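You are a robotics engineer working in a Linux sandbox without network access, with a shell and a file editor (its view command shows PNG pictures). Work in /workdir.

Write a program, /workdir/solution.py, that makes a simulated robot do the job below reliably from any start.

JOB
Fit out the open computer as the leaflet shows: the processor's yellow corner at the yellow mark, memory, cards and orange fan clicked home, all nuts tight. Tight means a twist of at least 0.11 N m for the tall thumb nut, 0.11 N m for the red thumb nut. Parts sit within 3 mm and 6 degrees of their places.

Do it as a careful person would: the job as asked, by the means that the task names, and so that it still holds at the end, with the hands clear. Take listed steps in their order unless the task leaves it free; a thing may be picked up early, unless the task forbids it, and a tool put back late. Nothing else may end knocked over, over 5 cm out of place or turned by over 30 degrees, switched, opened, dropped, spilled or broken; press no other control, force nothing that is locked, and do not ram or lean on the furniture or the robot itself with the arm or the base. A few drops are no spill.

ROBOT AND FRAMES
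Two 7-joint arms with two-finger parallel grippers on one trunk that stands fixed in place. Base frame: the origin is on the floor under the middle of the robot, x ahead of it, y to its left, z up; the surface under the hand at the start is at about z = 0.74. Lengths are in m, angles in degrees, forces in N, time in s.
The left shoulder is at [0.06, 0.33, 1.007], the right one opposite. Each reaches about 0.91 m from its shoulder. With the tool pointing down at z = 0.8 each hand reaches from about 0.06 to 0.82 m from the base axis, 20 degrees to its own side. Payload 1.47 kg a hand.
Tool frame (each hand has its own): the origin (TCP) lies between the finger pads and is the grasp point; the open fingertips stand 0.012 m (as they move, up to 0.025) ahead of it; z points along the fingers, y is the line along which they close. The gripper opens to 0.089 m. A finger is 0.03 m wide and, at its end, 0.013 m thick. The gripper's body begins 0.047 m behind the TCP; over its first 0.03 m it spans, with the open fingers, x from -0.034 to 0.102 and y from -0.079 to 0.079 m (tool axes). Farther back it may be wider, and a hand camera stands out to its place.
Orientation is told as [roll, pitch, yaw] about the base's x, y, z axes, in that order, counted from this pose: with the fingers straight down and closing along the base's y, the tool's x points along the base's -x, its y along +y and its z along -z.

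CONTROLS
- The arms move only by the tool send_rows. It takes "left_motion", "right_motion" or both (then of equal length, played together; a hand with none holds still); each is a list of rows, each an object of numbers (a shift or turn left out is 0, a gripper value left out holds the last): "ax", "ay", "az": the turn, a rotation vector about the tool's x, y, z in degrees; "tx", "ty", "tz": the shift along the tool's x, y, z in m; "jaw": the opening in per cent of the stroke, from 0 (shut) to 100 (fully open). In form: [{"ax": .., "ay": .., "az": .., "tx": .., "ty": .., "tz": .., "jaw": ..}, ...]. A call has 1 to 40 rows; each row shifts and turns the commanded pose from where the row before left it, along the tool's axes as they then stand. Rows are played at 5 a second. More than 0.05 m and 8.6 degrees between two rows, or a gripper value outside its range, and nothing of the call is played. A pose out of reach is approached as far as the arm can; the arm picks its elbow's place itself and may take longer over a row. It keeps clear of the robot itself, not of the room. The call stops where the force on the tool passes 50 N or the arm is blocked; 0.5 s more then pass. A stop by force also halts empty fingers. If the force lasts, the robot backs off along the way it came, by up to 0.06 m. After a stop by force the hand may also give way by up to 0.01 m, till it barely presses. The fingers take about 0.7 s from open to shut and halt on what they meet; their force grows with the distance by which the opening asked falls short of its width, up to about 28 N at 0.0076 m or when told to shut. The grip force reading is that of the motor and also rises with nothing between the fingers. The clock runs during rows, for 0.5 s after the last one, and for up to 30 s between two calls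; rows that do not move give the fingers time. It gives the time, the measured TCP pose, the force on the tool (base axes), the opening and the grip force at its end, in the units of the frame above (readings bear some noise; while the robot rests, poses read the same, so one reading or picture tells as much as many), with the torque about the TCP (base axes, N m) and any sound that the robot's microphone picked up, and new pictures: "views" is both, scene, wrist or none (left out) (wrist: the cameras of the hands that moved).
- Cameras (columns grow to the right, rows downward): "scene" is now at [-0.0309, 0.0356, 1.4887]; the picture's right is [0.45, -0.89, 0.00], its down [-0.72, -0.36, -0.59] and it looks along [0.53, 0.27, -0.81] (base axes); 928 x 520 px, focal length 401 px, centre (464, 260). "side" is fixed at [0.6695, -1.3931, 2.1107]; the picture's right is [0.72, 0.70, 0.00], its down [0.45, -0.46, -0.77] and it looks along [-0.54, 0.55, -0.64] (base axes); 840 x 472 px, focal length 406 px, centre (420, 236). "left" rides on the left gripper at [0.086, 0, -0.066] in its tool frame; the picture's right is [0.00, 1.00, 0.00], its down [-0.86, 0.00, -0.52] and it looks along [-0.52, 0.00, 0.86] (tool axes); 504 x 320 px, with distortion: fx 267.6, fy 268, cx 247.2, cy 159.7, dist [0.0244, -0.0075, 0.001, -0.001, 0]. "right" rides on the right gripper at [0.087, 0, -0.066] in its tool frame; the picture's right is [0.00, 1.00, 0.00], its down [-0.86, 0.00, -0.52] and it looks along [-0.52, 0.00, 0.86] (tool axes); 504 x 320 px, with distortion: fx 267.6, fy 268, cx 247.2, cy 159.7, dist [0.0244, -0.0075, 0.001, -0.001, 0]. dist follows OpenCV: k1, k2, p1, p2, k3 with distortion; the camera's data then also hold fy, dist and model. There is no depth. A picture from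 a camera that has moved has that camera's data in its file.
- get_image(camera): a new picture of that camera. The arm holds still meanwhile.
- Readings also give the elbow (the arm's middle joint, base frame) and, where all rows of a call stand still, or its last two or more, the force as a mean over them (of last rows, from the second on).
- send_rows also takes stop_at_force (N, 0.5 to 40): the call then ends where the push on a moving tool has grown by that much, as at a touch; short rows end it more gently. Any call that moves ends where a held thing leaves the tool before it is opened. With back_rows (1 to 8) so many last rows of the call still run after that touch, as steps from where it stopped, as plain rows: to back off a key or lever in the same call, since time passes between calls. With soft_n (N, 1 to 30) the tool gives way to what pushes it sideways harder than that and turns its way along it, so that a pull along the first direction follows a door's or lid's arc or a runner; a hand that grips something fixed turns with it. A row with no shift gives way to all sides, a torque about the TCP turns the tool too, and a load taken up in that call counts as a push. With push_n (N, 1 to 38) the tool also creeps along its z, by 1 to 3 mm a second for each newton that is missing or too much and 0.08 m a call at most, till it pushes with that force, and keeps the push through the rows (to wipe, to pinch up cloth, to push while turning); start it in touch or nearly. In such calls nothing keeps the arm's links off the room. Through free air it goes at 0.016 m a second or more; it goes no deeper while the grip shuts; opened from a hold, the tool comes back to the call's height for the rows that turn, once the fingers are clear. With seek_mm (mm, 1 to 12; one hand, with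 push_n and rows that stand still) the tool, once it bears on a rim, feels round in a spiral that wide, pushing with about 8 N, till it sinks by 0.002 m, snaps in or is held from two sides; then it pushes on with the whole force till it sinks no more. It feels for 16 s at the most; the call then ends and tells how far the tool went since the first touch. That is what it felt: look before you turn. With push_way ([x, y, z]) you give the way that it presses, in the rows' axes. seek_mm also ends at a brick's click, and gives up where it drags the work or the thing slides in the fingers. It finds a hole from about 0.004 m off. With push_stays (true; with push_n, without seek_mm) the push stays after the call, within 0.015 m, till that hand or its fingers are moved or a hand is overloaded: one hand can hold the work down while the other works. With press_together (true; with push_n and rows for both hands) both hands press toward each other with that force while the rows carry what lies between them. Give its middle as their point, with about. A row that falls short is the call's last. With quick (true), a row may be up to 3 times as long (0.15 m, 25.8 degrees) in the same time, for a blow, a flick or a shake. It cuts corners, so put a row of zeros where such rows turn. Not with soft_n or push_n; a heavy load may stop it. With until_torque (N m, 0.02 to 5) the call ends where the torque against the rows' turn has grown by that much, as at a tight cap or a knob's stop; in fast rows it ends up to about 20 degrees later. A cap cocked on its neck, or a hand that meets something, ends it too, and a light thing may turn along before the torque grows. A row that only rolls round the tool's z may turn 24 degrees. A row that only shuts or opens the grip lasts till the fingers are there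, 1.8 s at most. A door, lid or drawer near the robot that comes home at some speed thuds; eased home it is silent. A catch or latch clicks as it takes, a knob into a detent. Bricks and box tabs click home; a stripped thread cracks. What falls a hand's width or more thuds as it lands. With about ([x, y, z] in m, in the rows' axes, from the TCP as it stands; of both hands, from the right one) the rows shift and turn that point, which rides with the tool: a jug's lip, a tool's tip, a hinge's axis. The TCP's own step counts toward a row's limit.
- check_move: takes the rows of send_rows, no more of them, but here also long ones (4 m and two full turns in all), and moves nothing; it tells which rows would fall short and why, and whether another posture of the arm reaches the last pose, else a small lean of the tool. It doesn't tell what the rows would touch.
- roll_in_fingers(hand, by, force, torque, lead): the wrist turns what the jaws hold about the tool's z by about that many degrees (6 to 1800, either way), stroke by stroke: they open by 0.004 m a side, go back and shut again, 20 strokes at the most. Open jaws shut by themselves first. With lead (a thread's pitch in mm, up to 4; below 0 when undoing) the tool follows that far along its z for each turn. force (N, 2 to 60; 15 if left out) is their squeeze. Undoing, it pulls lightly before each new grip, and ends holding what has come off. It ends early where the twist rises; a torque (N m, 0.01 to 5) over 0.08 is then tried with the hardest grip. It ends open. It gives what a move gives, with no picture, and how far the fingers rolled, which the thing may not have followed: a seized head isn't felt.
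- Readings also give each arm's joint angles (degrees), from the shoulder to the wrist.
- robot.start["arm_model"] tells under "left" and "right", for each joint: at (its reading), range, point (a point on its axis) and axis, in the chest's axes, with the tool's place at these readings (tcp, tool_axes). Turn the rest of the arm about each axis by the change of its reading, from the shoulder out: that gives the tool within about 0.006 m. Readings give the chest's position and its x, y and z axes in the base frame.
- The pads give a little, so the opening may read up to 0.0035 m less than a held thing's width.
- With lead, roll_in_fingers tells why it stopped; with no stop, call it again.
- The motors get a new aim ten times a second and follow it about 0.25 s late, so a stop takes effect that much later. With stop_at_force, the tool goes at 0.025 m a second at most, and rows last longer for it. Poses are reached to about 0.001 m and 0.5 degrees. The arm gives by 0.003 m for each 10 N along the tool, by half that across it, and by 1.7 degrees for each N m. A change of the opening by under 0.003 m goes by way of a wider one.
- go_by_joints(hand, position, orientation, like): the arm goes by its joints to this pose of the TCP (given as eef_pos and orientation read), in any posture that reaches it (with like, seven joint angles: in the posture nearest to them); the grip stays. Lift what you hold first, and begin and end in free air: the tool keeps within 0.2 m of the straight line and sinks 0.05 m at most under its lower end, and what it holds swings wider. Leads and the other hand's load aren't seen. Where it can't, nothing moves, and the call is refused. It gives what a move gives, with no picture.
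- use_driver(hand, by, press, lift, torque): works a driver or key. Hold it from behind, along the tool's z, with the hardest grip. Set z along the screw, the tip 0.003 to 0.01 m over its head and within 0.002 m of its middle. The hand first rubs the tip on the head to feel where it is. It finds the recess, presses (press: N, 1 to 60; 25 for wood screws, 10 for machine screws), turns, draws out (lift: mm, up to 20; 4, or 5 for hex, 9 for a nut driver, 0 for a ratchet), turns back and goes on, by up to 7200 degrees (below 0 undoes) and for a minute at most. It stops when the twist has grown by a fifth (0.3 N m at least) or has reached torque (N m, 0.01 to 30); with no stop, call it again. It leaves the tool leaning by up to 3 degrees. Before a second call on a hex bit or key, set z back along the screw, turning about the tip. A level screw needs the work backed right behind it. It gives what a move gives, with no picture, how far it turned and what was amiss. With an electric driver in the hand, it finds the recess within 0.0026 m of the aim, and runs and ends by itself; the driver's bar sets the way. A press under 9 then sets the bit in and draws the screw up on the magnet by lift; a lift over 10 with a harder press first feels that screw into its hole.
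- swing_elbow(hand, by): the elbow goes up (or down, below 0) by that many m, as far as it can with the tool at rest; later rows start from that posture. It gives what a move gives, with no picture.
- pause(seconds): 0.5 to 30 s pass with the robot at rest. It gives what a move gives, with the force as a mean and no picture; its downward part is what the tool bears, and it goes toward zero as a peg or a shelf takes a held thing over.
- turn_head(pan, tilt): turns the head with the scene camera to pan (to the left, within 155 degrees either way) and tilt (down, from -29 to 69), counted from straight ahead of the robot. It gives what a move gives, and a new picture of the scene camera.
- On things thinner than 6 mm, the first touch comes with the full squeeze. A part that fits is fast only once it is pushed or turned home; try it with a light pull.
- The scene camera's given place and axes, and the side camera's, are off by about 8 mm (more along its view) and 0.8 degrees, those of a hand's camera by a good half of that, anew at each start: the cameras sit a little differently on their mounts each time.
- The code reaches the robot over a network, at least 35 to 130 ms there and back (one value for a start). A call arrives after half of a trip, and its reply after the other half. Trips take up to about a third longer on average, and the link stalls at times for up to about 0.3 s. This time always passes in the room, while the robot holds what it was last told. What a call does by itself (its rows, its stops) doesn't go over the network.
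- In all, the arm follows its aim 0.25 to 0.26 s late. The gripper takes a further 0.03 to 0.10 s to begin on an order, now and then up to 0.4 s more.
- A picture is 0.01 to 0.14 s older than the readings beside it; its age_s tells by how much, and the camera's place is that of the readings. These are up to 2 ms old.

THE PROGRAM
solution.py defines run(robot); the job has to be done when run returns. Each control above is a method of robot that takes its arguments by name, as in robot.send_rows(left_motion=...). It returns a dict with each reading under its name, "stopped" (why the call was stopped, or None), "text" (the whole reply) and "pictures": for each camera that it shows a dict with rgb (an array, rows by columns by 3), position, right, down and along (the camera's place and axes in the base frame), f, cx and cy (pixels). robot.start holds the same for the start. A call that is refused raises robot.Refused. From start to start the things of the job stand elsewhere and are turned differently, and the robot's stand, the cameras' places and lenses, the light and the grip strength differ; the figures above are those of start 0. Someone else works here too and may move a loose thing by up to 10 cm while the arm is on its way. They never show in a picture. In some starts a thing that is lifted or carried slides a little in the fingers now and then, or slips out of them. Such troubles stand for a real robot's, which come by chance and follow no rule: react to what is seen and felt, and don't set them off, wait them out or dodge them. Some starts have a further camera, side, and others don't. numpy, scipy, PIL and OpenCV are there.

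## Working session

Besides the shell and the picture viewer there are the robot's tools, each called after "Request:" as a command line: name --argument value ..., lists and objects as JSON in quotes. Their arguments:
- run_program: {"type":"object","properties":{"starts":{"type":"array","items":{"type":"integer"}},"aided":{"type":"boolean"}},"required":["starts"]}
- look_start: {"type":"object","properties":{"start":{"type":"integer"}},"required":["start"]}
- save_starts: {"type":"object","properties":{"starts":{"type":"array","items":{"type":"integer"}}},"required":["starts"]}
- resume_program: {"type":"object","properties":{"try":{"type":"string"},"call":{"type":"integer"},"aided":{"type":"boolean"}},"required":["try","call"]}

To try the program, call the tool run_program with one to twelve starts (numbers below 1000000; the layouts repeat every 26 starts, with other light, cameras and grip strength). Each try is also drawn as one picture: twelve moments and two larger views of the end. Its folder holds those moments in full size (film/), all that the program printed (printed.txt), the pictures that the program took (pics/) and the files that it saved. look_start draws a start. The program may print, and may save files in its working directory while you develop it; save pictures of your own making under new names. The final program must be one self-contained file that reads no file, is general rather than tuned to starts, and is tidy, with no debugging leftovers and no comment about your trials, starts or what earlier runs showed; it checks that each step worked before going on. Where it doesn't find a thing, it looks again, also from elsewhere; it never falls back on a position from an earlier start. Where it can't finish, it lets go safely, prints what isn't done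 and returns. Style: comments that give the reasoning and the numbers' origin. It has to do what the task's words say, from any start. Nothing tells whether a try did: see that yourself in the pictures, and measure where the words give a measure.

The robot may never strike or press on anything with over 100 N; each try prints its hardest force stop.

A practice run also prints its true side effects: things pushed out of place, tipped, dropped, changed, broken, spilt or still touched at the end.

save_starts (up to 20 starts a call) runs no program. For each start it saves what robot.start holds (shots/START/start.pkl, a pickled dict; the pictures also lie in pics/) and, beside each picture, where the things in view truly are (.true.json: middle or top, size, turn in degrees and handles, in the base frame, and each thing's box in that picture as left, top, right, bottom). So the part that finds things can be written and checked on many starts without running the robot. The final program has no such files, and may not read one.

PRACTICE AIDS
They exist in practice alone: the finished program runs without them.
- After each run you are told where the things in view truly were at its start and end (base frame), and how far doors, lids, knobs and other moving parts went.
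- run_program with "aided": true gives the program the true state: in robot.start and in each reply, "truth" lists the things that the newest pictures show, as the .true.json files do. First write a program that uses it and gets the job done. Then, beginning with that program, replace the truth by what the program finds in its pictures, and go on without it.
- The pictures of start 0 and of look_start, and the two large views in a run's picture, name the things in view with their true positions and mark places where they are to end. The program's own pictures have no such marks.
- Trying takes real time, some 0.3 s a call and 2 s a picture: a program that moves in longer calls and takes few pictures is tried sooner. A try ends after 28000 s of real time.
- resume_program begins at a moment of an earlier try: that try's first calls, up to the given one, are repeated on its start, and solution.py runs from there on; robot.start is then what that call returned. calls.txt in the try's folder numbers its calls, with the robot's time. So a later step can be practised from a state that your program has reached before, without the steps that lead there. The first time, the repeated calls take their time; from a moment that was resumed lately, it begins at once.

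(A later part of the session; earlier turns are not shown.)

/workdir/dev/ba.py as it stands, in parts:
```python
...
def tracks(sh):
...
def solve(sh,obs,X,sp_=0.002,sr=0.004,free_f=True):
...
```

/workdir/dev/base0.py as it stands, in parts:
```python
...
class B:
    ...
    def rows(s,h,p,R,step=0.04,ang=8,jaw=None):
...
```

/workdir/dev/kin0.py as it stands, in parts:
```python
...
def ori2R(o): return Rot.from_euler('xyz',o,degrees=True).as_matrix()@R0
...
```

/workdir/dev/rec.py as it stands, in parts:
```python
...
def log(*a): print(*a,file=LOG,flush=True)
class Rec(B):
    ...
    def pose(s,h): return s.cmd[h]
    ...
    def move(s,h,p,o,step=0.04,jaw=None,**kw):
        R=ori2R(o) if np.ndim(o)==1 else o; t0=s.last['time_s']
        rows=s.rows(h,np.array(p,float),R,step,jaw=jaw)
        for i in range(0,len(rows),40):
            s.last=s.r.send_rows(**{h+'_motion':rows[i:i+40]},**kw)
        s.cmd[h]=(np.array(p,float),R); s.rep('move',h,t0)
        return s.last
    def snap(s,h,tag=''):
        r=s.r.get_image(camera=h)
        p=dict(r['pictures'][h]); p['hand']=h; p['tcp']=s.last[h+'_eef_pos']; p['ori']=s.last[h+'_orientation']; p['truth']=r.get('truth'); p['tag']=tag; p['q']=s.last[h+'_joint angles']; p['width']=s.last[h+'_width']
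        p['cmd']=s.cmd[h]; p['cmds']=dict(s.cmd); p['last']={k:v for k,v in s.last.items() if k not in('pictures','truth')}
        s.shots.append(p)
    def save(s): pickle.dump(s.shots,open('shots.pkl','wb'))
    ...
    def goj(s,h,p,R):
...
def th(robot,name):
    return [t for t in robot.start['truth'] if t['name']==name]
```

View /workdir/tmp/b.png

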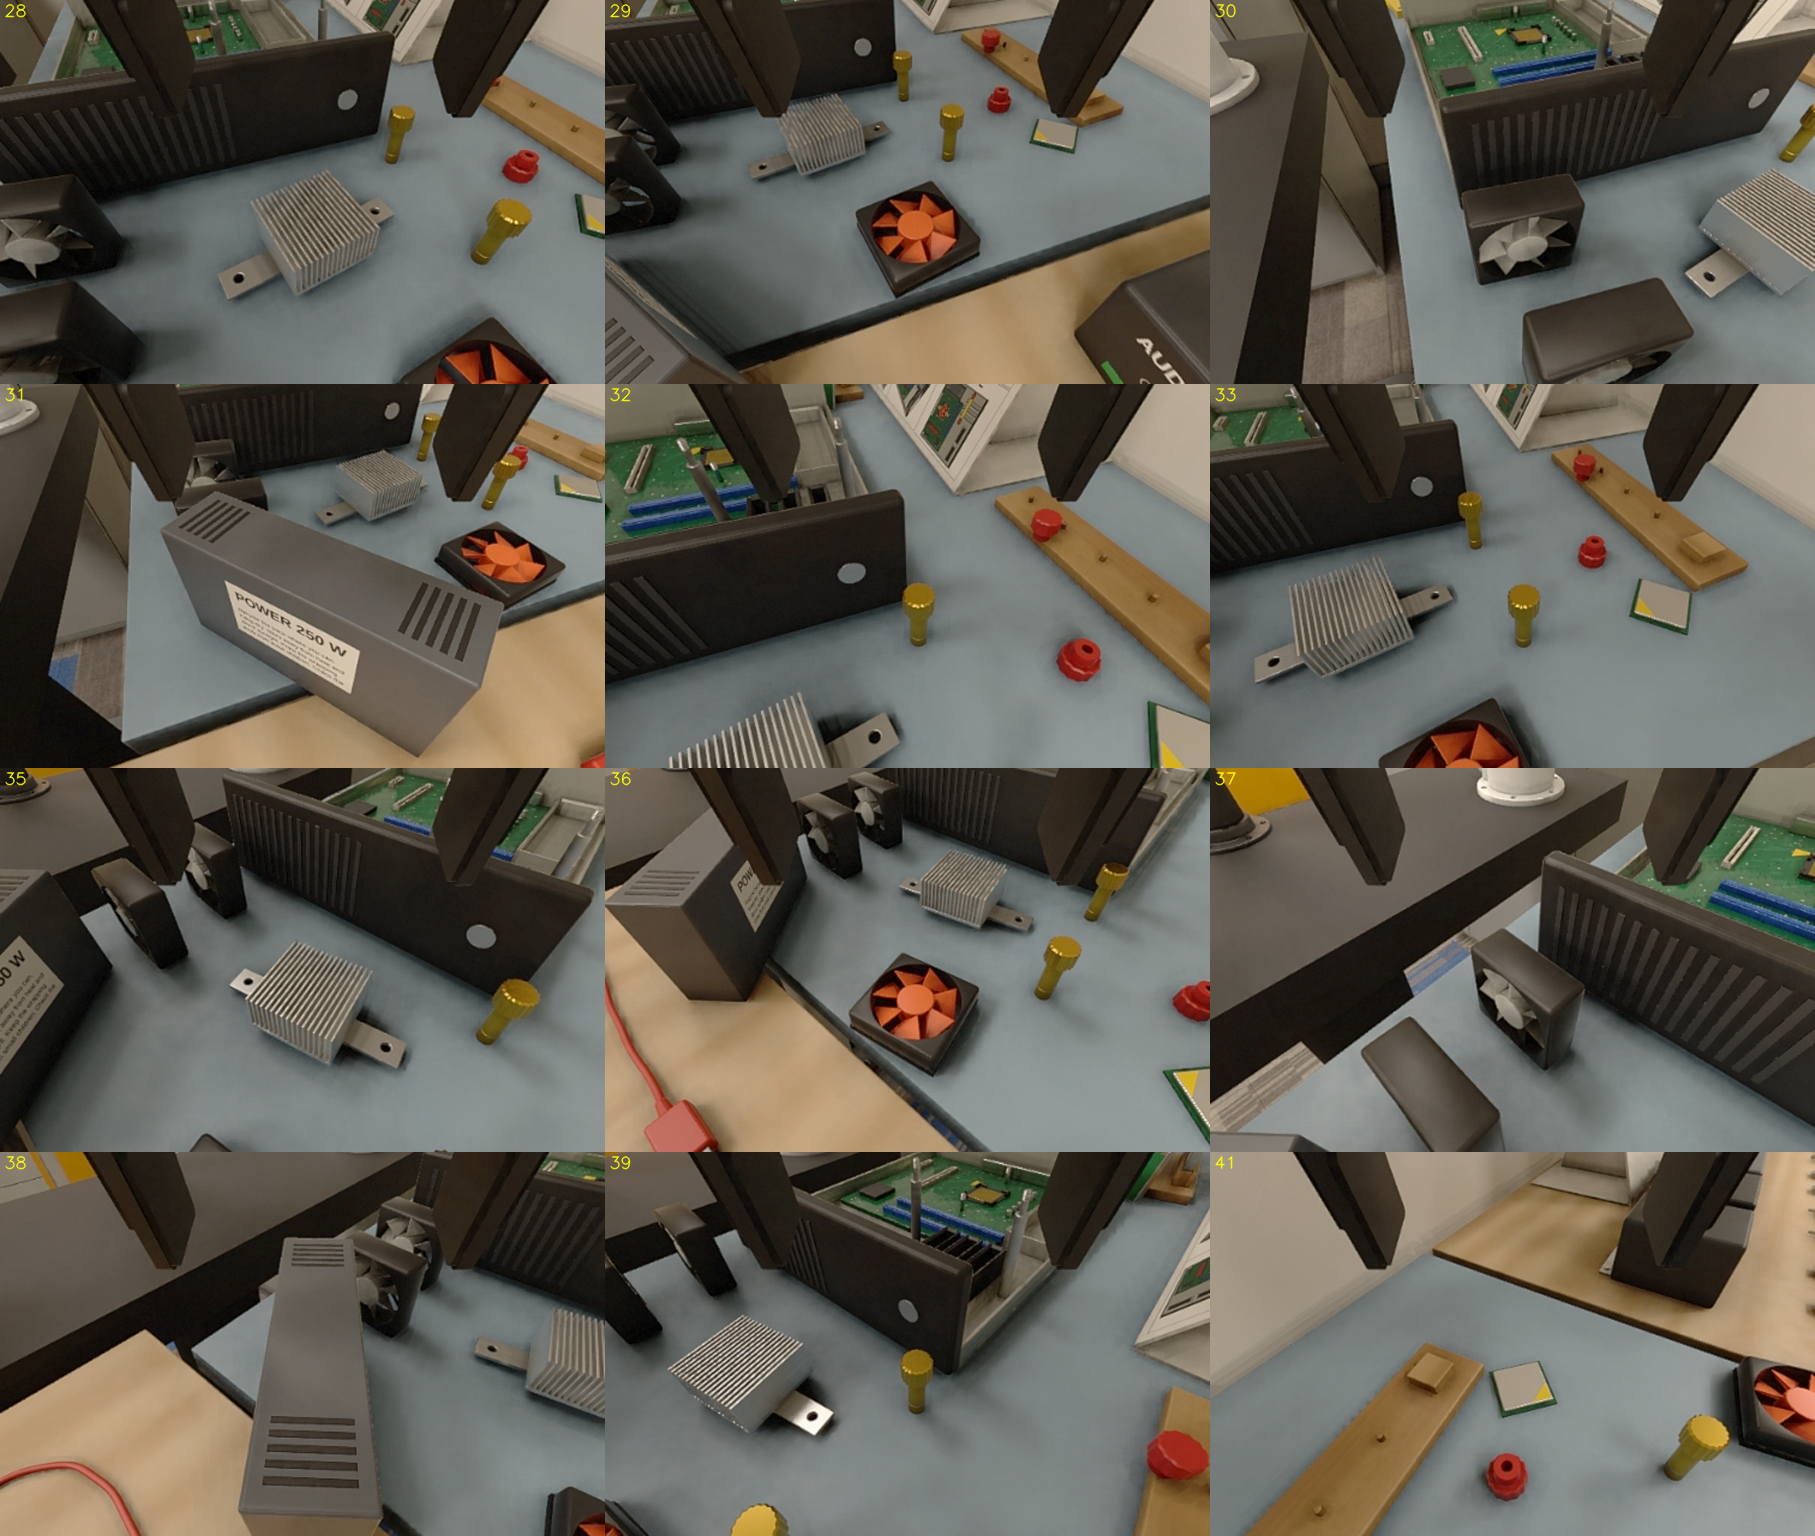

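```bash
cd /workdir; cat > dev/t2.py <<'EOF'
import sys; sys.path.insert(0,'/workdir/dev')
from ba import *
np.set_printoptions(precision=2,suppress=True,linewidth=150)
sh0=[p for p in pickle.load(open('runs/007_start22/shots.pkl','rb')) if p['hand']=='left'][:14]
sh1=pickle.load(open('runs/008_start22/shots.pkl','rb'))
sh=sh1+sh0
obs,X=tracks(sh)
x,(R,P),e,ci=solve(sh,obs,X,0.0008,0.0012,False)
print(x[:3]*1e3,np.degrees(x[3:6]),np.median(e))
d=x[9:9+6*len(sh)].reshape(-1,6)
rd=np.array([np.array(p['tcp'])-p['cmd'][0] for p in sh]); rr=np.array([Rot.from_matrix(ori2R(p['ori'])@p['cmd'][1].T).as_rotvec() for p in sh])
for i,p in enumerate(sh1):
    print(p['tag'].ljust(8),'read',rd[i]*1e3,'true',(d[i,:3]+rd[i])*1e3,np.degrees(rr[i]),np.degrees(d[i,3:]+rr[i]),p['q'][:4])
EOF
time python3 dev/t2.py; grep saf -c runs/008_start22/log.txt; tail -14 runs/008_start22/log.txt | cut -c 40-
```

```text
[5.96 1.24 4.52] [ 0.24  0.39 -0.02] 0.19769315946871685
first    read [-0.1  0.1  1.2] true [-0.38  0.38  1.19] [0. 0. 0.] [ 0.02  0.   -0.07] [3.1, -20.5, 0.2, 135.3]
big      read [1.7 0.3 0.2] true [1.71 0.56 0.47] [-0.   0.1  0.1] [0.01 0.08 0.17] [3.1, -8.8, -0.2, 129.4]
big      read [-1.  -0.2 -0.7] true [-0.95  0.01 -0.48] [ 0.1 -0.   0. ] [ 0.07 -0.05 -0.01] [6.0, -29.1, 2.9, 147.0]
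big      read [ 0.4  1.4 -0.1] true [0.53 0.53 0.59] [-0.1  0.2  0.1] [-0.11  0.21  0.12] [3.8, -14.8, -0.5, 144.0]
pause    read [0.  1.1 0. ] true [0.14 0.79 0.51] [0.2 0.  0.1] [ 0.18 -0.01 -0.01] [3.8, -15.0, -0.5, 144.3]
pause    read [0.  1.1 0. ] true [0.17 0.8  0.5 ] [0.2 0.  0.1] [ 0.18  0.   -0.  ] [3.8, -15.0, -0.5, 144.3]
pause    read [0.  1.1 0. ] true [0.18 0.79 0.48] [0.2 0.  0.1] [ 0.18  0.01 -0.  ] [3.8, -15.0, -0.5, 144.3]
zero     read [0.  1.1 0. ] true [0.21 0.8  0.49] [0.2 0.  0.1] [ 0.18  0.02 -0.  ] [3.8, -15.0, -0.5, 144.3]
zero     read [0.  1.1 0. ] true [0.21 0.77 0.49] [0.2 0.  0.1] [ 0.18  0.01 -0.  ] [3.8, -15.0, -0.5, 144.3]
zero     read [0.  1.1 0. ] true [0.18 0.78 0.52] [0.2 0.  0.1] [ 0.18  0.01 -0.  ] [3.8, -15.0, -0.5, 144.3]
x.5      read [-1.4  0.8 -0.3] true [-0.58  0.92 -0.92] [0.2 0.1 0.2] [0.28 0.09 0.16] [3.8, -14.8, -0.5, 144.1]
x.5      read [-0.3  0.2 -0.9] true [ 0.31  1.69 -0.16] [0.2 0.1 0.2] [0.22 0.06 0.28] [3.8, -14.6, -0.5, 143.9]
x.5      read [-0.6  0.2 -0.7] true [ 0.01  1.71 -0.01] [0.2 0.  0.1] [ 0.22 -0.02  0.18] [3.8, -14.6, -0.5, 143.9]
x.5      read [-0.2 -0.5  0.5] true [ 0.29 -0.6  -1.04] [0.2 0.1 0.1] [0.24 0.08 0.07] [3.8, -14.4, -0.5, 143.7]
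x.5      read [-0.7 -0.4  0.6] true [-0.18 -0.53 -0.96] [0.2 0.  0.1] [ 0.24 -0.01  0.07] [3.8, -14.4, -0.5, 143.7]
y2       read [-1.1 -0.6  0.2] true [-0.83 -0.43  0.26] [0.2 0.1 0.2] [0.21 0.11 0.23] [3.7, -14.4, -0.7, 143.7]
y2       read [-0.5  0.1 -0.9] true [-1.54 -0.05 -0.8 ] [0.2 0.1 0.2] [0.2  0.1  0.29] [3.5, -14.4, -0.9, 143.7]
y2       read [-0.3 -0.1  0. ] true [-1.07 -0.25  0.01] [0.2 0.1 0.2] [0.2  0.12 0.25] [3.5, -14.4, -1.0, 143.7]
y2       read [0.5 1.2 0.1] true [0.21 2.24 0.11] [0.2 0.  0.2] [0.25 0.06 0.24] [3.3, -14.4, -1.3, 143.7]
z5       read [ 0.2 -0.1  0.3] true [ 0.27  0.04 -0.44] [0.2 0.1 0.2] [0.19 0.06 0.28] [3.3, -13.9, -1.3, 144.1]
z5       read [-0.3 -0.4  0.8] true [-0.82 -0.82  0.66] [0.2 0.1 0.2] [0.18 0.11 0.25] [3.3, -13.3, -1.3, 144.6]
z5       read [-1.8 -0.3 -0.5] true [-2.46 -0.85 -0.81] [0.2 0.1 0.2] [0.09 0.08 0.22] [3.4, -13.0, -1.3, 145.1]
z5       read [ 0.   1.3 -0.2] true [ 0.    0.32 -0.27] [0.2 0.1 0.2] [0.23 0.08 0.15] [3.4, -12.3, -1.3, 145.5]
z5       read [-0.6 -0.1  0.8] true [-0.6   1.18 -0.14] [0.2 0.1 0.2] [0.24 0.14 0.2 ] [3.4, -11.7, -1.4, 145.8]
z20slow  read [-1.3  0.3  0.9] true [-2.29  0.04  0.19] [0.2 0.1 0.2] [0.23 0.16 0.22] [3.4, -9.2, -1.4, 147.2]
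z20slow  read [ 0.4 -0.7  0.2] true [ 0.21 -0.78  0.29] [0.2 0.1 0.1] [0.23 0.09 0.18] [3.5, -6.3, -1.4, 148.1]
z20slow  read [0.6 0.6 0.9] true [0.03 0.17 0.99] [0.2 0.1 0.2] [0.22 0.16 0.23] [3.5, -3.3, -1.5, 149.2]
z20      read [ 0.  -0.6  0.4] true [-0.37 -1.18 -0.11] [0.2 0.  0.2] [ 0.15 -0.02  0.23] [3.5, -6.4, -1.4, 148.3]
z20      read [-0.1 -0.4  1.2] true [-0.18 -0.34  0.47] [0.2 0.  0.1] [0.23 0.   0.05] [3.5, -9.3, -1.4, 147.2]
z20      read [-2.7 -0.4  0.3] true [-3.   -0.5   0.98] [0.2 0.  0.1] [0.22 0.04 0.1 ] [3.6, -12.0, -1.4, 146.0]
z20saf   read [-0.3  0.1  0.1] true [-0.6  -1.01 -0.01] [0.2 0.1 0.2] [0.23 0.09 0.29] [3.6, -9.2, -1.5, 147.2]
z20saf   read [-0.8  0.1  0.2] true [-1.51 -0.32  0.19] [0.2 0.1 0.2] [0.22 0.13 0.2 ] [3.6, -6.4, -1.6, 148.3]
z20saf   read [-0.2 -2.2  1.1] true [ 0.15 -1.61  1.52] [0.2 0.1 0.2] [0.16 0.07 0.24] [3.7, -3.4, -1.5, 149.2]
back     read [0.8 0.7 2. ] true [0.82 1.69 0.81] [0.2 0.  0.2] [ 0.17 -0.03  0.25] [3.6, -3.3, -1.6, 149.1]
back     read [-0.2  0.7  0.6] true [-0.09  1.52 -0.71] [0.2 0.1 0.1] [0.19 0.1  0.13] [3.7, -3.2, -1.7, 149.0]
back     read [ 0.4 -1.1  0.6] true [ 0.62 -1.13  0.82] [0.2 0.1 0.1] [0.18 0.08 0.11] [3.9, -3.2, -1.7, 149.0]
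back     read [-1.1 -0.8  1.1] true [-1.34 -0.72  1.35] [0.2 0.  0.1] [0.22 0.03 0.09] [3.8, -3.5, -1.8, 149.3]
0
0. 90.] err [ 0.  -0.6  0.4] [0.2 0.  0.2] F [-0.8, -0.2, 1.2] w 0.0889 None dt 0.9
0. 90.] err [-0.1 -0.4  1.2] [0.2 0.  0.1] F [0.0, 0.3, -0.7] w 0.0889 None dt 0.8
0. 90.] err [-2.7 -0.4  0.3] [0.2 0.  0.1] F [-0.6, 0.3, -0.4] w 0.0889 None dt 0.9
0. 90.] err [-0.3  0.1  0.1] [0.2 0.1 0.2] F [0.5, 0.3, -0.3] w 0.0889 None dt 1.4
0. 90.] err [-0.8  0.1  0.2] [0.2 0.1 0.2] F [0.1, -0.5, 0.8] w 0.0889 None dt 1.5
0. 90.] err [-0.2 -2.2  1.1] [0.2 0.1 0.2] F [-0.2, -0.4, -0.6] w 0.0889 None dt 1.4
0. 90.] err [-1.4  0.9  0.2] [0.2 0.1 0.2] F [0.6, -1.0, -0.5] w 0.0889 None dt 0.9
0. 90.] err [0.8 0.7 2. ] [0.2 0.  0.2] F [-0.1, 0.0, 0.1] w 0.0889 None dt 0.7
0. 90.] err [0.8 0.7 1.7] [0.3 0.  0.1] F [-0.9, 1.0, 0.5] w 0.0889 None dt 0.9
0. 90.] err [-0.2  0.7  0.6] [0.2 0.1 0.1] F [0.4, -0.1, -0.7] w 0.0889 None dt 0.8
0. 90.] err [0.8 0.9 0.1] [0.2 0.  0.2] F [-0.4, 0.9, -0.1] w 0.0889 None dt 1.0
0. 90.] err [ 0.4 -1.1  0.6] [0.2 0.1 0.1] F [-0.8, -0.3, 0.0] w 0.0889 None dt 1.0
0. 90.] err [-0.7  0.2  1.3] [0.2 0.1 0.2] F [-0.7, 0.0, -0.5] w 0.0889 None dt 0.8
0. 90.] err [-1.1 -0.8  1.1] [0.2 0.  0.1] F [-0.6, 0.1, -0.1] w 0.0889 None dt 0.8
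real	0m11.701s
user	0m16.485s
sys	0m1.512s
```

View /workdir/tmp/c.png

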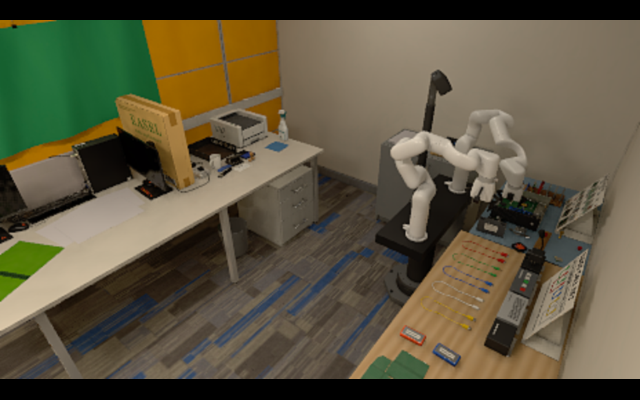

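```bash
cd /workdir
cat > solution.py <<'EOF'
import sys; sys.path.insert(0,'/workdir/dev')
from rec import *
def run(robot):
    b=Rec(robot)
    b.goj('right',[0.35,-0.3,1.05],[0,0,90])
    c=np.array(th(robot,'open computer case')[0]['centre'])
    p=np.array([c[0],c[1]+0.05,0.9]); o=[0,0,90]
    b.goj('left',p+[0,0,0.02],o); b.snap('left','first')
    b.move('left',p,o); b.snap('left','big')
    for i in range(8): p=p+[0.0002,0,0]; b.move('left',p,o); b.snap('left','x.2')
    for i in range(6): p=p+[0,0,-0.0009]; b.move('left',p,o); b.snap('left','z.9')
    for i in range(4): p=p+[0,0,-0.004]; b.move('left',p,o,step=0.0004); b.snap('left','z4/.4')
    for i in range(2): b.move('left',p,o,jaw=50+i*20); b.snap('left','jaw')
    for i in range(3): o[2]+=2; b.move('left',p,o); b.snap('left','rot')
    for i in range(6):
        b.last=robot.send_rows(left_motion=[{}]*2,push_n=3); b.snap('left','push')
        if i==0: log(b.last['text'])
    b.move('left',p,o); b.snap('left','up')
    b.last=robot.send_rows(left_motion=[{'tz':-0.05}]); b.snap('left','up')
    for i in range(5):
        b.last=robot.send_rows(left_motion=[{'tz':0.004}]*2,soft_n=2); b.snap('left','soft')
    b.save()
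EOF
sed -i 's/runs\/008_start22/runs\/009_start22/' dev/t2.py
```

```text
(no output)
```

Request:
run_program --starts '[22]' --aided true

```text
start 22: the program ran to its end; ended at 53 s after 77 calls; force stops 0; side effects: none; picture: runs/009_start22/film.png
truly, at the start (base frame, m): open computer case middle [0.425, 0.239, 0.787], turned -90.0 degrees; processor middle [0.663, -0.062, 0.742], turned -44.0 degrees; heat sink middle [0.465, -0.014, 0.757], turned 11.0 degrees; disk drive middle [0.515, 0.542, 0.787], turned -83.0 degrees; disk drive middle [0.557, 0.547, 0.787], turned -83.0 degrees; disk drive middle [0.599, 0.552, 0.787], turned -83.0 degrees; clamp bar middle [0.283, 0.539, 0.745], turned -80.0 degrees; case fan middle [0.318, 0.027, 0.77], turned -96.0 degrees; case fan middle [0.327, -0.041, 0.77], turned -94.0 degrees; power supply middle [0.354, -0.147, 0.781], turned -52.0 degrees; tall thumb nut middle [0.556, 0.045, 0.763], turned 68.0 degrees; tall thumb nut middle [0.562, -0.056, 0.763], turned 121.0 degrees; orange fan middle [0.508, -0.126, 0.749], turned -171.0 degrees; memory stick middle [0.348, 0.523, 0.768], turned 7.0 degrees; memory stick middle [0.39, 0.528, 0.768], turned 7.0 degrees; graphics card middle [0.466, 0.544, 0.784], turned -83.0 degrees
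truly, at the end (base frame, m): open computer case middle [0.425, 0.239, 0.787], turned -90.0 degrees; processor middle [0.663, -0.062, 0.742], turned -44.0 degrees; heat sink middle [0.465, -0.014, 0.757], turned 11.0 degrees; disk drive middle [0.515, 0.542, 0.787], turned -83.0 degrees; disk drive middle [0.557, 0.547, 0.787], turned -83.0 degrees; disk drive middle [0.599, 0.552, 0.787], turned -83.0 degrees; clamp bar middle [0.283, 0.539, 0.745], turned -80.0 degrees; case fan middle [0.318, 0.027, 0.77], turned -96.0 degrees; case fan middle [0.327, -0.041, 0.77], turned -94.0 degrees; power supply middle [0.354, -0.147, 0.781], turned -52.0 degrees; tall thumb nut middle [0.556, 0.045, 0.763], turned 68.0 degrees; tall thumb nut middle [0.562, -0.056, 0.763], turned 121.0 degrees; orange fan middle [0.508, -0.126, 0.749], turned -171.0 degrees; memory stick middle [0.348, 0.523, 0.768], turned 7.0 degrees; memory stick middle [0.39, 0.528, 0.768], turned 7.0 degrees; graphics card middle [0.466, 0.544, 0.784], turned -83.0 degrees
```

```bash
cd /workdir; sed -i "s/print(p\['tag'\].*/print(p['tag'].ljust(8),'read',rd[i]*1e3,'true',(d[i,:3]+rd[i])*1e3,np.degrees(rr[i]))/" dev/t2.py; python3 dev/t2.py; grep -A30 -m1 '^time_s' runs/009_start22/log.txt | grep -v -e right -e chest -e joint | head -14; grep -v -e '^left' -e '^right' -e '^move' -e '^goj' runs/009_start22/log.txt | head
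```

```text
[6.16 1.33 4.94] [ 0.23  0.35 -0.02] 0.17960434293351638
first    read [-0.5 -0.2  1.5] true [-0.7  -0.15  1.73] [ 0.2 -0.1  0.1]
big      read [1.  0.6 0.5] true [0.96 0.76 1.09] [ 0.2 -0.1  0.2]
x.2      read [0.5 0.6 0.4] true [0.29 0.67 0.79] [ 0.2 -0.1  0.2]
x.2      read [0.3 0.6 0.4] true [0.1  0.7  0.71] [ 0.2 -0.1  0.2]
x.2      read [0.1 0.6 0.4] true [-0.13  0.64  0.75] [ 0.2 -0.1  0.2]
x.2      read [ 0.9  0.1 -1. ] true [ 1.39  1.   -0.92] [0.2 0.  0.1]
x.2      read [ 0.8  0.4 -0.9] true [ 1.21  1.38 -0.83] [ 0.2 -0.1  0.1]
x.2      read [ 0.6  0.4 -0.9] true [ 1.14  1.34 -0.83] [ 0.2 -0.1  0.1]
x.2      read [ 0.3  0.4 -0.9] true [ 0.85  1.36 -0.82] [ 0.2 -0.1  0.1]
x.2      read [ 0.2  0.4 -0.9] true [ 0.65  1.37 -0.84] [ 0.2 -0.1  0.1]
z.9      read [ 0.1  0.5 -1.4] true [-0.94  0.47 -2.41] [ 0.2 -0.1  0.1]
z.9      read [ 0.3 -0.5 -0.4] true [ 0.76 -1.16 -0.35] [ 0.2 -0.1  0.1]
z.9      read [ 0.4 -0.4  0.5] true [ 0.81 -1.11  0.56] [ 0.2 -0.1  0.1]
z.9      read [ 0.4  0.5 -0.2] true [ 1.3   0.45 -0.95] [0.2 0.  0.1]
z.9      read [-0.7 -0.6 -0.8] true [-0.68 -1.25 -0.24] [ 0.2 -0.1  0.1]
z.9      read [ 0.1  0.8 -1. ] true [-0.08  1.43 -1.04] [0.2 0.  0.1]
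z4/.4    read [ 0.3  0.1 -0.5] true [ 0.52 -0.93 -0.32] [ 0.2 -0.1  0.1]
z4/.4    read [ 1.4 -0.7 -0.9] true [ 0.75 -1.51 -0.56] [0.2 0.  0.1]
z4/.4    read [-0.2  0.1 -1.5] true [-0.5   0.28 -2.  ] [0.2 0.  0.1]
z4/.4    read [ 0.2  0.2 -1.1] true [ 0.4   0.07 -1.6 ] [0.2 0.  0.1]
jaw      read [ 0.2  0.2 -1.1] true [ 0.41  0.06 -1.64] [ 0.2 -0.1  0.1]
jaw      read [ 0.2  0.2 -1.1] true [ 0.33  0.05 -1.62] [ 0.2 -0.1  0.1]
rot      read [ 0.2  0.2 -1.1] true [-0.65 -0.43 -1.51] [ 0.1 -0.1 -0.2]
rot      read [ 0.6 -0.1 -1.1] true [-0.94  0.44 -1.83] [ 0.2   0.01 -0.  ]
rot      read [ 0.5  0.  -1.1] true [ 0.16 -0.37 -0.99] [ 0.2   0.02 -0.2 ]
push     read [-0.4 -0.4 -3.3] true [-1.05 -0.38 -3.55] [ 0.19  0.12 -0.2 ]
push     read [-0.1  0.1 -6.5] true [-0.21  1.   -6.34] [ 0.19  0.12 -0.2 ]
push     read [ 0.   0.1 -9.5] true [-0.13  0.65 -9.77] [ 0.2   0.02 -0.2 ]
push     read [ -0.3  -0.1 -12.3] true [  0.13  -0.62 -13.5 ] [ 0.19  0.12 -0.2 ]
push     read [  0.3   0.4 -14.9] true [ -0.08  -0.79 -14.15] [ 0.19  0.12 -0.2 ]
push     read [  0.2   1.  -16.7] true [  0.02   1.64 -16.65] [ 0.2   0.02 -0.2 ]
up       read [  0.2   1.  -16.7] true [  0.1    1.63 -16.61] [ 0.2   0.02 -0.2 ]
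up       read [ 0.4  0.1 32.5] true [-0.37  0.32 32.35] [ 0.2   0.02 -0.2 ]
soft     read [-2.2  0.6 24.2] true [-1.83  0.94 23.48] [ 0.19  0.12 -0.2 ]
soft     read [-0.1 -0.7 17.2] true [-0.66 -1.47 17.2 ] [ 0.19  0.12 -0.2 ]
soft     read [-0.2  0.7  9.3] true [ 0.   -0.33 10.08] [ 0.19  0.12 -0.2 ]
soft     read [-1.6 -0.8  0.9] true [-1.3  -0.72 -0.02] [ 0.19  0.12 -0.2 ]
soft     read [-0.5 -0.1 -6.4] true [-0.26 -0.63 -5.75] [ 0.19  0.12 -0.2 ]
time_s: 40.6
left_eef_pos: [0.4262, 0.2886, 0.8753]
left_orientation: [0.1, -0.2, 95.8]
left_force: [0.0, 1.0, 0.0]
left_mean force: [-0.12, 0.05, 0.25]
left_ft_torque: [-0.02, -0.01, 0.02]
left_width: 0.0617
left_finger_force: 0.1
left_elbow: [0.0532, 0.3296, 1.3048]
move left [0.4266 0.289  0.8786] [ 0.  0. 96.] err [  0.2   1.  -16.7] [ 0.2  0.  -0.2] F [0.5, 0.1, 0.6] w 0.0617 None dt 0.9
time_s: 40.6
chest position: [-0.0003, -0.0003, 1.0066]
chest axes: [[1.0, 0.0, 0.0], [0.0, 1.0, 0.0], [0.0, 0.0, 1.0]]
```

```bash
cd /workdir
cat > dev/t3.py <<'EOF'
import sys; sys.path.insert(0,'/workdir/dev')
from ba import *
np.set_printoptions(precision=2,suppress=True,linewidth=150)
for run,h in (('007_start22','left'),('007_start11','left'),('007_start25','left'),('007_start22','right'),('006_start11','left'),('006_start15','left'),('006_start21','left'),('006_start25','left')):
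    sh=[p for p in pickle.load(open(f'runs/{run}/shots.pkl','rb')) if p['hand']==h]
    obs,X=tracks(sh)
    x,(R,P),e,ci=solve(sh,obs,X,0.0006,0.001,False)
    Xp=x[9+6*len(sh):].reshape(-1,3); cnt=np.bincount(obs[:,1].astype(int)); z=Xp[cnt>=3,2]
    hh,ed=np.histogram(z,np.arange(0.73,0.84,0.001)); i=np.argmax(hh)
    print(run,h,x[:3]*1e3,np.degrees(x[3:6]),np.median(e),'board z',np.median(z[abs(z-ed[i]-.0005)<0.002])*1e3)
    for p,r,t in zip(sh,R,P): p['R']=r; p['P']=t
    pickle.dump(sh,open(f'tmp/{run}_{h}.pkl','wb'))
EOF
time python3 dev/t3.py
cat > dev/ortho.py <<'EOF'
import pickle,cv2,numpy as np
from scipy.spatial.transform import Rotation as Rot
def proj(p,X):
    c=(X-p['P'])@p['R']; x=c[...,0]/c[...,2]; y=c[...,1]/c[...,2]; k=p['dist']; r2=np.minimum(x*x+y*y,3); d=1+k[0]*r2+k[1]*r2*r2
    return np.stack([(x*d+2*k[2]*x*y+k[3]*(r2+2*x*x))*p['f']+p['cx'],(y*d+k[2]*(r2+2*y*y)+2*k[3]*x*y)*p['fy']+p['cy']],-1),c[...,2]
def ortho(sh,T,A,B,ar,br,s=4,O=(0,0,0),g=0.6,grid=10,maxd=0.35,minc=0.0):
    a=np.arange(ar[0]*s,ar[1]*s)/s; b=np.arange(br[1]*s,br[0]*s,-1)/s
    X=(np.array(O)+a[None,:,None]*np.array(A)+b[:,None,None]*np.array(B))/1e3@T[:3,:3].T+T[:3,3]
    n=T[:3,:3]@np.cross(A,B)
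    L=[]
    for p in sh:
        uv,z=proj(p,X); u,v=uv[...,0],uv[...,1]
        ok=(z>0.02)&(z<maxd)&(u>0)&(u<503)&(v>0)&(v<319)&~((v>222)&((u<150)|(u>340)))
        d=p['P']-X[len(b)//2,len(a)//2]
        if d@n/np.linalg.norm(d)<minc or ok.mean()<0.02: continue
        im=cv2.remap(p['rgb'],u.astype(np.float32),v.astype(np.float32),cv2.INTER_CUBIC).astype(np.float16); im[~ok]=np.nan; L.append(im)
    L=np.array(L); L.sort(axis=0); cnt=(~np.isnan(L[...,0])).sum(0)
    m=np.take_along_axis(L,np.maximum((cnt-1)//2,0)[None,...,None].repeat(3,-1),0)[0]/2+np.take_along_axis(L,np.minimum(cnt//2,len(L)-1)[None,...,None].repeat(3,-1),0)[0]/2
    im=(255*(np.clip(np.nan_to_num(m.astype(np.float32)),0,255)/255)**g).astype(np.uint8)[...,::-1].copy()
    for x in range(int(np.ceil(ar[0]/grid))*grid,ar[1],grid):
        for y in range(int(np.ceil(br[0]/grid))*grid,br[1],grid):
            cv2.circle(im,(int((x-ar[0])*s),int((br[1]-y)*s)),1,(255,0,255),-1)
        if s*grid>=34 or x%(2*grid)==0: cv2.putText(im,str(x),(int((x-ar[0])*s)-10,12),0,0.38,(0,255,255),1,cv2.LINE_AA)
    for y in range(int(np.ceil(br[0]/grid))*grid,br[1],grid): cv2.putText(im,str(y),(0,int((br[1]-y)*s)+4),0,0.38,(0,255,255),1,cv2.LINE_AA)
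    return im
def pose(x,y,z,yaw):
    T=np.eye(4); T[:3,:3]=Rot.from_euler('z',yaw,degrees=True).as_matrix(); T[:3,3]=x,y,z; return T
def load(n): return pickle.load(open(f'/workdir/tmp/{n}.pkl','rb'))
EOF
python3 - <<'EOF'
import sys; sys.path.insert(0,'/workdir/dev')
from ortho import *
sh=load('007_start22_left')
cv2.imwrite('tmp/a.png',ortho(sh,pose(0.425,0.239,0.74,-90),(1,0,0),(0,1,0),(-175,175),(-145,145),4,(0,0,9)))
EOF
```

```text
007_start22 left [5.93 2.23 0.31] [ 0.24  0.36 -0.12] 0.14247049827635466 board z 756.6955825840403
007_start11 left [ 3.25 -3.6  -0.28] [ 0.33 -0.11 -0.15] 0.19959830079785112 board z 755.7739092180962
007_start25 left [-4.02  1.5  -1.02] [0.04 0.26 0.07] 0.1779655771009892 board z 759.4707137886293
007_start22 right [ 0.85 -4.18 -2.74] [ 0.19  0.58 -0.26] 0.2159966139488405 board z 753.3075874154563
006_start11 left [ 3.01 -4.57  2.99] [ 0.22 -0.11 -0.09] 0.14460583373660715 board z 752.4964168991289
006_start15 left [ 2.42 -0.22 -3.85] [-0.67  0.21  0.39] 0.1358328583679431 board z 751.8149516596233
006_start21 left [-0.44 -0.15 -0.21] [-0.31 -0.66  0.26] 0.13507768478972929 board z 753.7870476463346
006_start25 left [-4.16 -0.2   6.11] [-0.04  0.31  0.17] 0.13052892530764254 board z 752.4193398216393
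real	0m41.115s
user	0m58.198s
sys	0m4.209s
```

View /workdir/tmp/a.png

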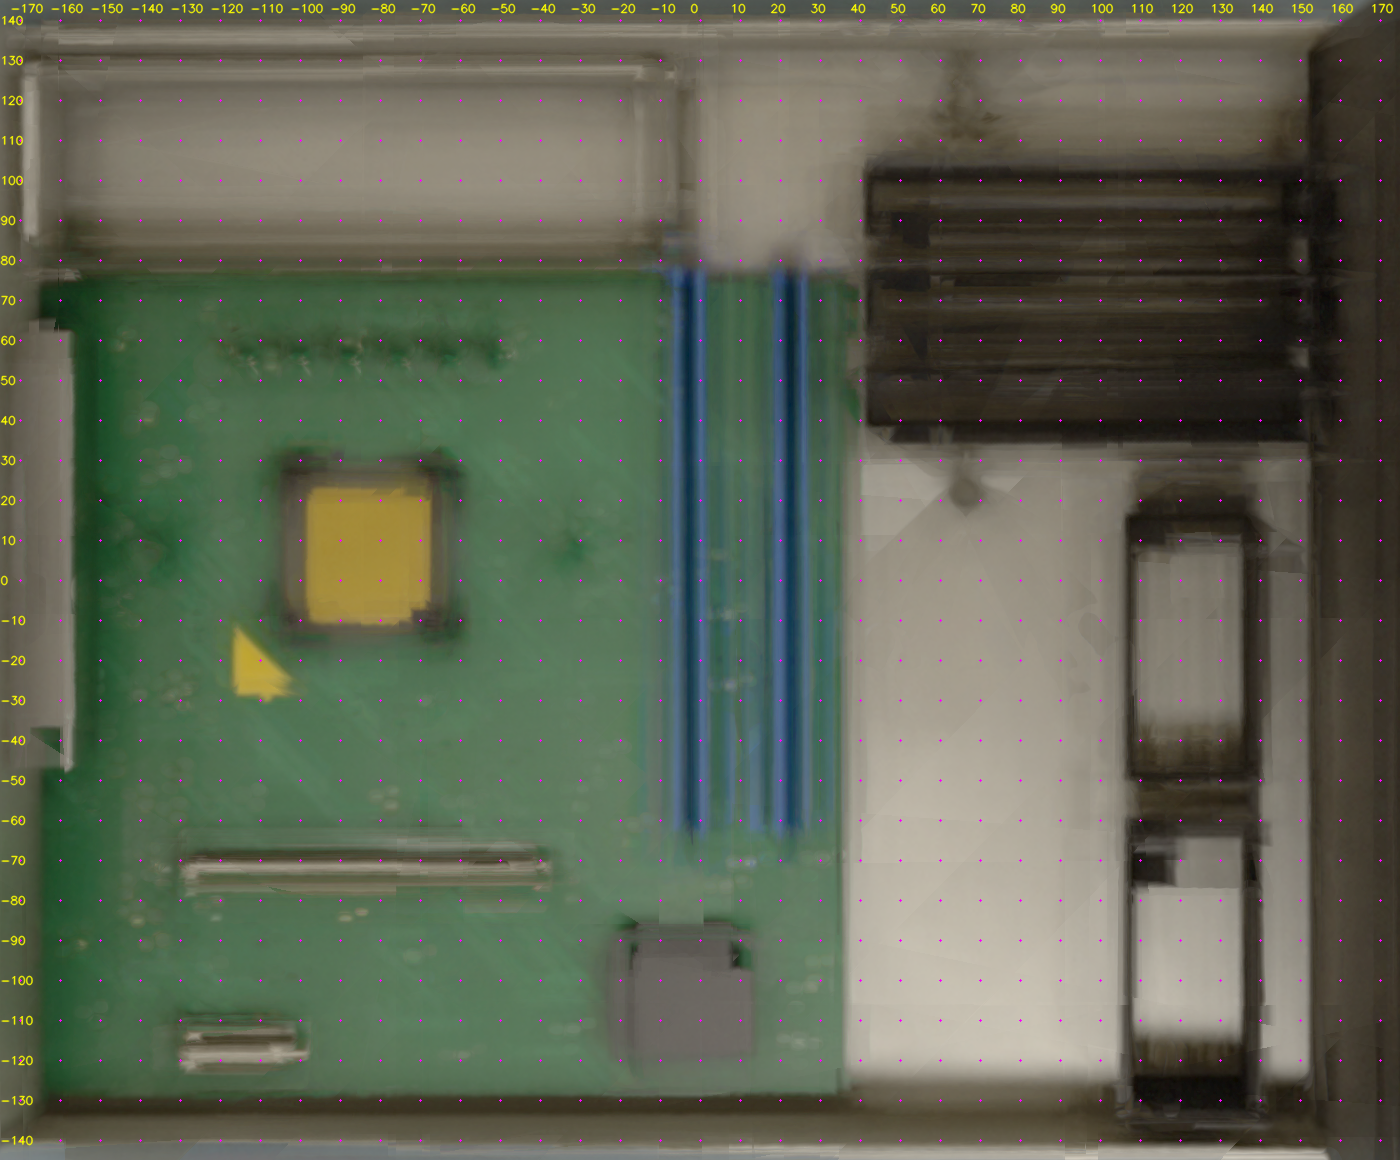

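```bash
cd /workdir; cat > dev/tomo.py <<'EOF'
from ortho import *
from scipy.ndimage import maximum_filter
def section(sh,T,axis,ar,br,cr,s=5,maxd=0.32,nc=10,side=None,thr=0.25):
    """edges that run along `axis` (0,1,2); a,b are the other two axes in order"""
    ia,ib=[i for i in range(3) if i!=axis]
    a=np.arange(ar[0]*s,ar[1]*s)/s; b=np.arange(br[1]*s,br[0]*s,-1)/s
    X=np.zeros((len(b),len(a),3),np.float32); X[...,ia]=a[None]; X[...,ib]=b[:,None]
    S=np.zeros(X.shape[:2]);N=np.zeros(X.shape[:2])
    for p in sh:
        C=(p['P']-T[:3,3])@T[:3,:3]*1e3
        if side is not None and not side(C): continue
        d=X-C; d[...,axis]=0; dist=np.linalg.norm(d,axis=-1); n=np.zeros_like(d); n[...,ia]=-d[...,ib]; n[...,ib]=d[...,ia]; n/=dist[...,None]
        if 'L' not in p: p['L']=np.log(p['rgb'].astype(np.float32)+12)
        acc=np.zeros(X.shape,np.float32);cnt=np.zeros(X.shape[:2])
        for c in np.linspace(cr[0],cr[1],nc):
            X[...,axis]=c
            uv,z=proj(p,X[::8,::8]/1e3@T[:3,:3].T+T[:3,3])
            if not ((z>0.02)&(z<maxd)&(uv[...,0]>0)&(uv[...,0]<503)&(uv[...,1]>0)&(uv[...,1]<319)).any(): continue
            v=[]
            for sg in(1,-1):
                uv,z=proj(p,(X+sg*n*(dist[...,None]/268*0.5))/1e3@T[:3,:3].T+T[:3,3]); uv=uv.astype(np.float32)
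                v.append(cv2.remap(p['L'],uv[...,0],uv[...,1],cv2.INTER_CUBIC))
            u,w=uv[...,0],uv[...,1]
            ok=(z>0.02)&(z<maxd)&(u>1)&(u<502)&(w>1)&(w<318)&~((w>218)&((u<150)|(u>340)))
            acc+=(v[0]-v[1])*ok[...,None];cnt+=ok
        g=np.linalg.norm(acc,axis=-1)/np.maximum(cnt,1); w=(cnt>=nc/2)
        S+=w*g/(g+thr);N+=w
    S=S/np.maximum(N,4)
    pk=(S==maximum_filter(S,7)); ii,jj=np.nonzero(pk); o=np.argsort(-S[ii,jj])
    peaks=[(round(float(a[jj[k]]),1),round(float(b[ii[k]]),1),round(float(S[ii[k],jj[k]]),2)) for k in o]
    im=cv2.applyColorMap(np.clip(255*(S/S.max())**1.5,0,255).astype(np.uint8),cv2.COLORMAP_INFERNO)
    z=10/s; im=cv2.resize(im,None,fx=z,fy=z,interpolation=cv2.INTER_CUBIC)
    for x in range(int(np.ceil(ar[0]/5))*5,ar[1],5):
        for y in range(int(np.ceil(br[0]/5))*5,br[1],5): cv2.circle(im,(int((x-ar[0])*10),int((br[1]-y)*10)),1,(0,255,0),-1)
        cv2.putText(im,str(x),(int((x-ar[0])*10)-10,12),0,0.38,(0,255,255),1,cv2.LINE_AA)
    for y in range(int(np.ceil(br[0]/5))*5,br[1],5): cv2.putText(im,str(y),(0,int((br[1]-y)*10)+4),0,0.38,(0,255,255),1,cv2.LINE_AA)
    return im,peaks
def pack(ims,out,W=1800):
    rows=[];cur=[];w=0
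    for im in ims:
        if w+im.shape[1]>W and cur: rows.append(cur);cur=[];w=0
        cur.append(im);w+=im.shape[1]+4
    rows.append(cur); R=[]
    for r in rows:
        H=max(i.shape[0] for i in r); R.append(np.hstack([np.pad(i,((0,H-i.shape[0]+4),(0,4),(0,0)),constant_values=128) for i in r]))
    W=max(r.shape[1] for r in R); cv2.imwrite(out,np.vstack([np.pad(r,((0,0),(0,W-r.shape[1]),(0,0))) for r in R]))
def run(sh,T,jobs,out='/workdir/tmp/a.png',n=8,**kw):
    ims=[]
    for name,*j in jobs:
        im,pk=section(sh,T,*j,**kw); cv2.putText(im,name,(30,im.shape[0]-6),0,0.5,(255,255,255),1,cv2.LINE_AA); ims.append(im); print(name,sorted(pk[:n]))
    if out: pack(ims,out)
EOF
time python3 - <<'EOF'
import sys; sys.path.insert(0,'/workdir/dev')
from tomo import *
sh=load('007_start22_left')
T=pose(0.425,0.239,0.7447,-90)
run(sh,T,[('mem X',1,(-12,42),(-3,25),(-50,60)),('pcie Y',0,(-85,-60),(5,30),(-120,-45)),('pcie1 Y',0,(-140,-105),(-5,35),(-124,-106)),('socket X',1,(-112,-55),(5,25),(0,15)),
('socket Y',0,(-20,38),(5,25),(-92,-76)),('guide X',1,(-112,-55),(5,25),(22,27)),('disk Y',0,(28,112),(-3,40),(80,140)),('fan X',1,(98,168),(-3,30),(-40,10)),('psu Y',0,(70,142),(-3,35),(-140,-20))],n=12)
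EOF
```

```text
mem X [(-3.6, 10.8, 0.78), (-3.2, 7.2, 0.73), (-2.8, 8.2, 0.73), (-2.6, 16.4, 0.8), (-0.4, 11.6, 0.76), (0.4, 13.8, 0.75), (0.6, 18.4, 0.74), (21.0, 11.4, 0.75), (21.4, 16.4, 0.76), (24.4, 11.6, 0.74), (24.6, 18.4, 0.73), (25.0, 13.6, 0.76)]
pcie Y [(-73.6, 17.6, 0.79), (-69.6, 16.6, 0.79), (-69.4, 11.4, 0.8), (-69.4, 14.0, 0.8), (-68.8, 5.2, 0.77), (-68.8, 7.2, 0.74), (-68.2, 13.4, 0.78), (-68.2, 16.0, 0.86), (-68.2, 18.8, 0.78), (-64.2, 24.0, 0.76), (-63.8, 18.2, 0.86), (-63.8, 20.8, 0.76)]
pcie1 Y [(-118.6, 13.4, 0.73), (-117.6, 18.0, 0.83), (-116.0, 10.2, 0.71), (-114.2, 8.6, 0.81), (-113.8, 13.2, 0.76), (-113.4, 17.2, 0.74), (-113.2, 10.4, 0.82), (-112.4, 15.8, 0.83), (-111.4, 19.8, 0.72), (-108.8, 12.0, 0.75), (-107.8, 18.4, 0.85), (-107.0, 23.6, 0.78)]
socket X [(-103.4, 5.2, 0.39), (-97.2, 14.2, 0.71), (-96.2, 24.6, 0.54), (-65.2, 23.4, 0.38), (-64.4, 13.8, 0.74), (-64.0, 7.4, 0.51), (-63.8, 5.2, 0.51), (-59.8, 24.4, 0.41), (-59.6, 22.0, 0.42), (-59.2, 19.2, 0.37), (-58.6, 13.8, 0.53), (-58.2, 11.8, 0.51)]
socket Y [(-15.0, 13.6, 0.45), (-12.4, 6.6, 0.44), (-11.4, 20.4, 0.44), (-9.8, 19.4, 0.43), (-9.2, 13.6, 0.74), (23.6, 14.2, 0.71), (26.0, 21.0, 0.46), (27.4, 7.6, 0.5), (28.0, 5.8, 0.5), (29.6, 14.6, 0.56), (30.4, 12.8, 0.53), (31.0, 18.6, 0.43)]
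guide X [(-61.4, 11.4, 0.65), (-61.4, 13.6, 0.59), (-61.2, 8.8, 0.6), (-60.6, 18.0, 0.6), (-60.2, 6.8, 0.58), (-60.0, 13.4, 0.67), (-60.0, 14.8, 0.67), (-59.8, 10.6, 0.63), (-58.8, 16.6, 0.64), (-58.4, 8.0, 0.58), (-58.4, 13.4, 0.61), (-58.4, 14.6, 0.62)]
disk Y [(38.2, 30.2, 0.74), (38.8, 32.6, 0.76), (51.0, 30.2, 0.72), (52.0, 35.6, 0.7), (53.4, 26.2, 0.77), (54.4, 31.8, 0.79), (61.2, 32.2, 0.73), (61.4, 34.0, 0.7), (62.6, 30.2, 0.71), (78.0, 26.6, 0.71), (78.2, 32.4, 0.73), (86.6, 32.0, 0.7)]
fan X [(105.2, 7.6, 0.78), (106.0, 26.4, 0.75), (106.2, 29.0, 0.71), (106.2, 30.0, 0.71), (107.6, 2.6, 0.79), (108.0, 22.4, 0.69), (108.2, 25.6, 0.69), (133.0, 28.2, 0.68), (135.0, 6.0, 0.82), (137.0, 28.8, 0.76), (138.2, 20.4, 0.74), (151.6, 6.8, 0.73)]
psu Y [(76.8, 24.0, 0.82), (77.2, 29.8, 0.67), (80.6, 19.4, 0.66), (124.6, 35.0, 0.63), (126.0, 23.0, 0.8), (129.2, 18.0, 0.64), (129.8, 15.8, 0.64), (131.0, 6.2, 0.68), (131.4, 24.2, 0.72), (134.0, 27.8, 0.64), (134.8, 24.0, 0.74), (136.2, 17.0, 0.68)]
real	0m23.498s
user	0m22.319s
sys	0m1.339s
```

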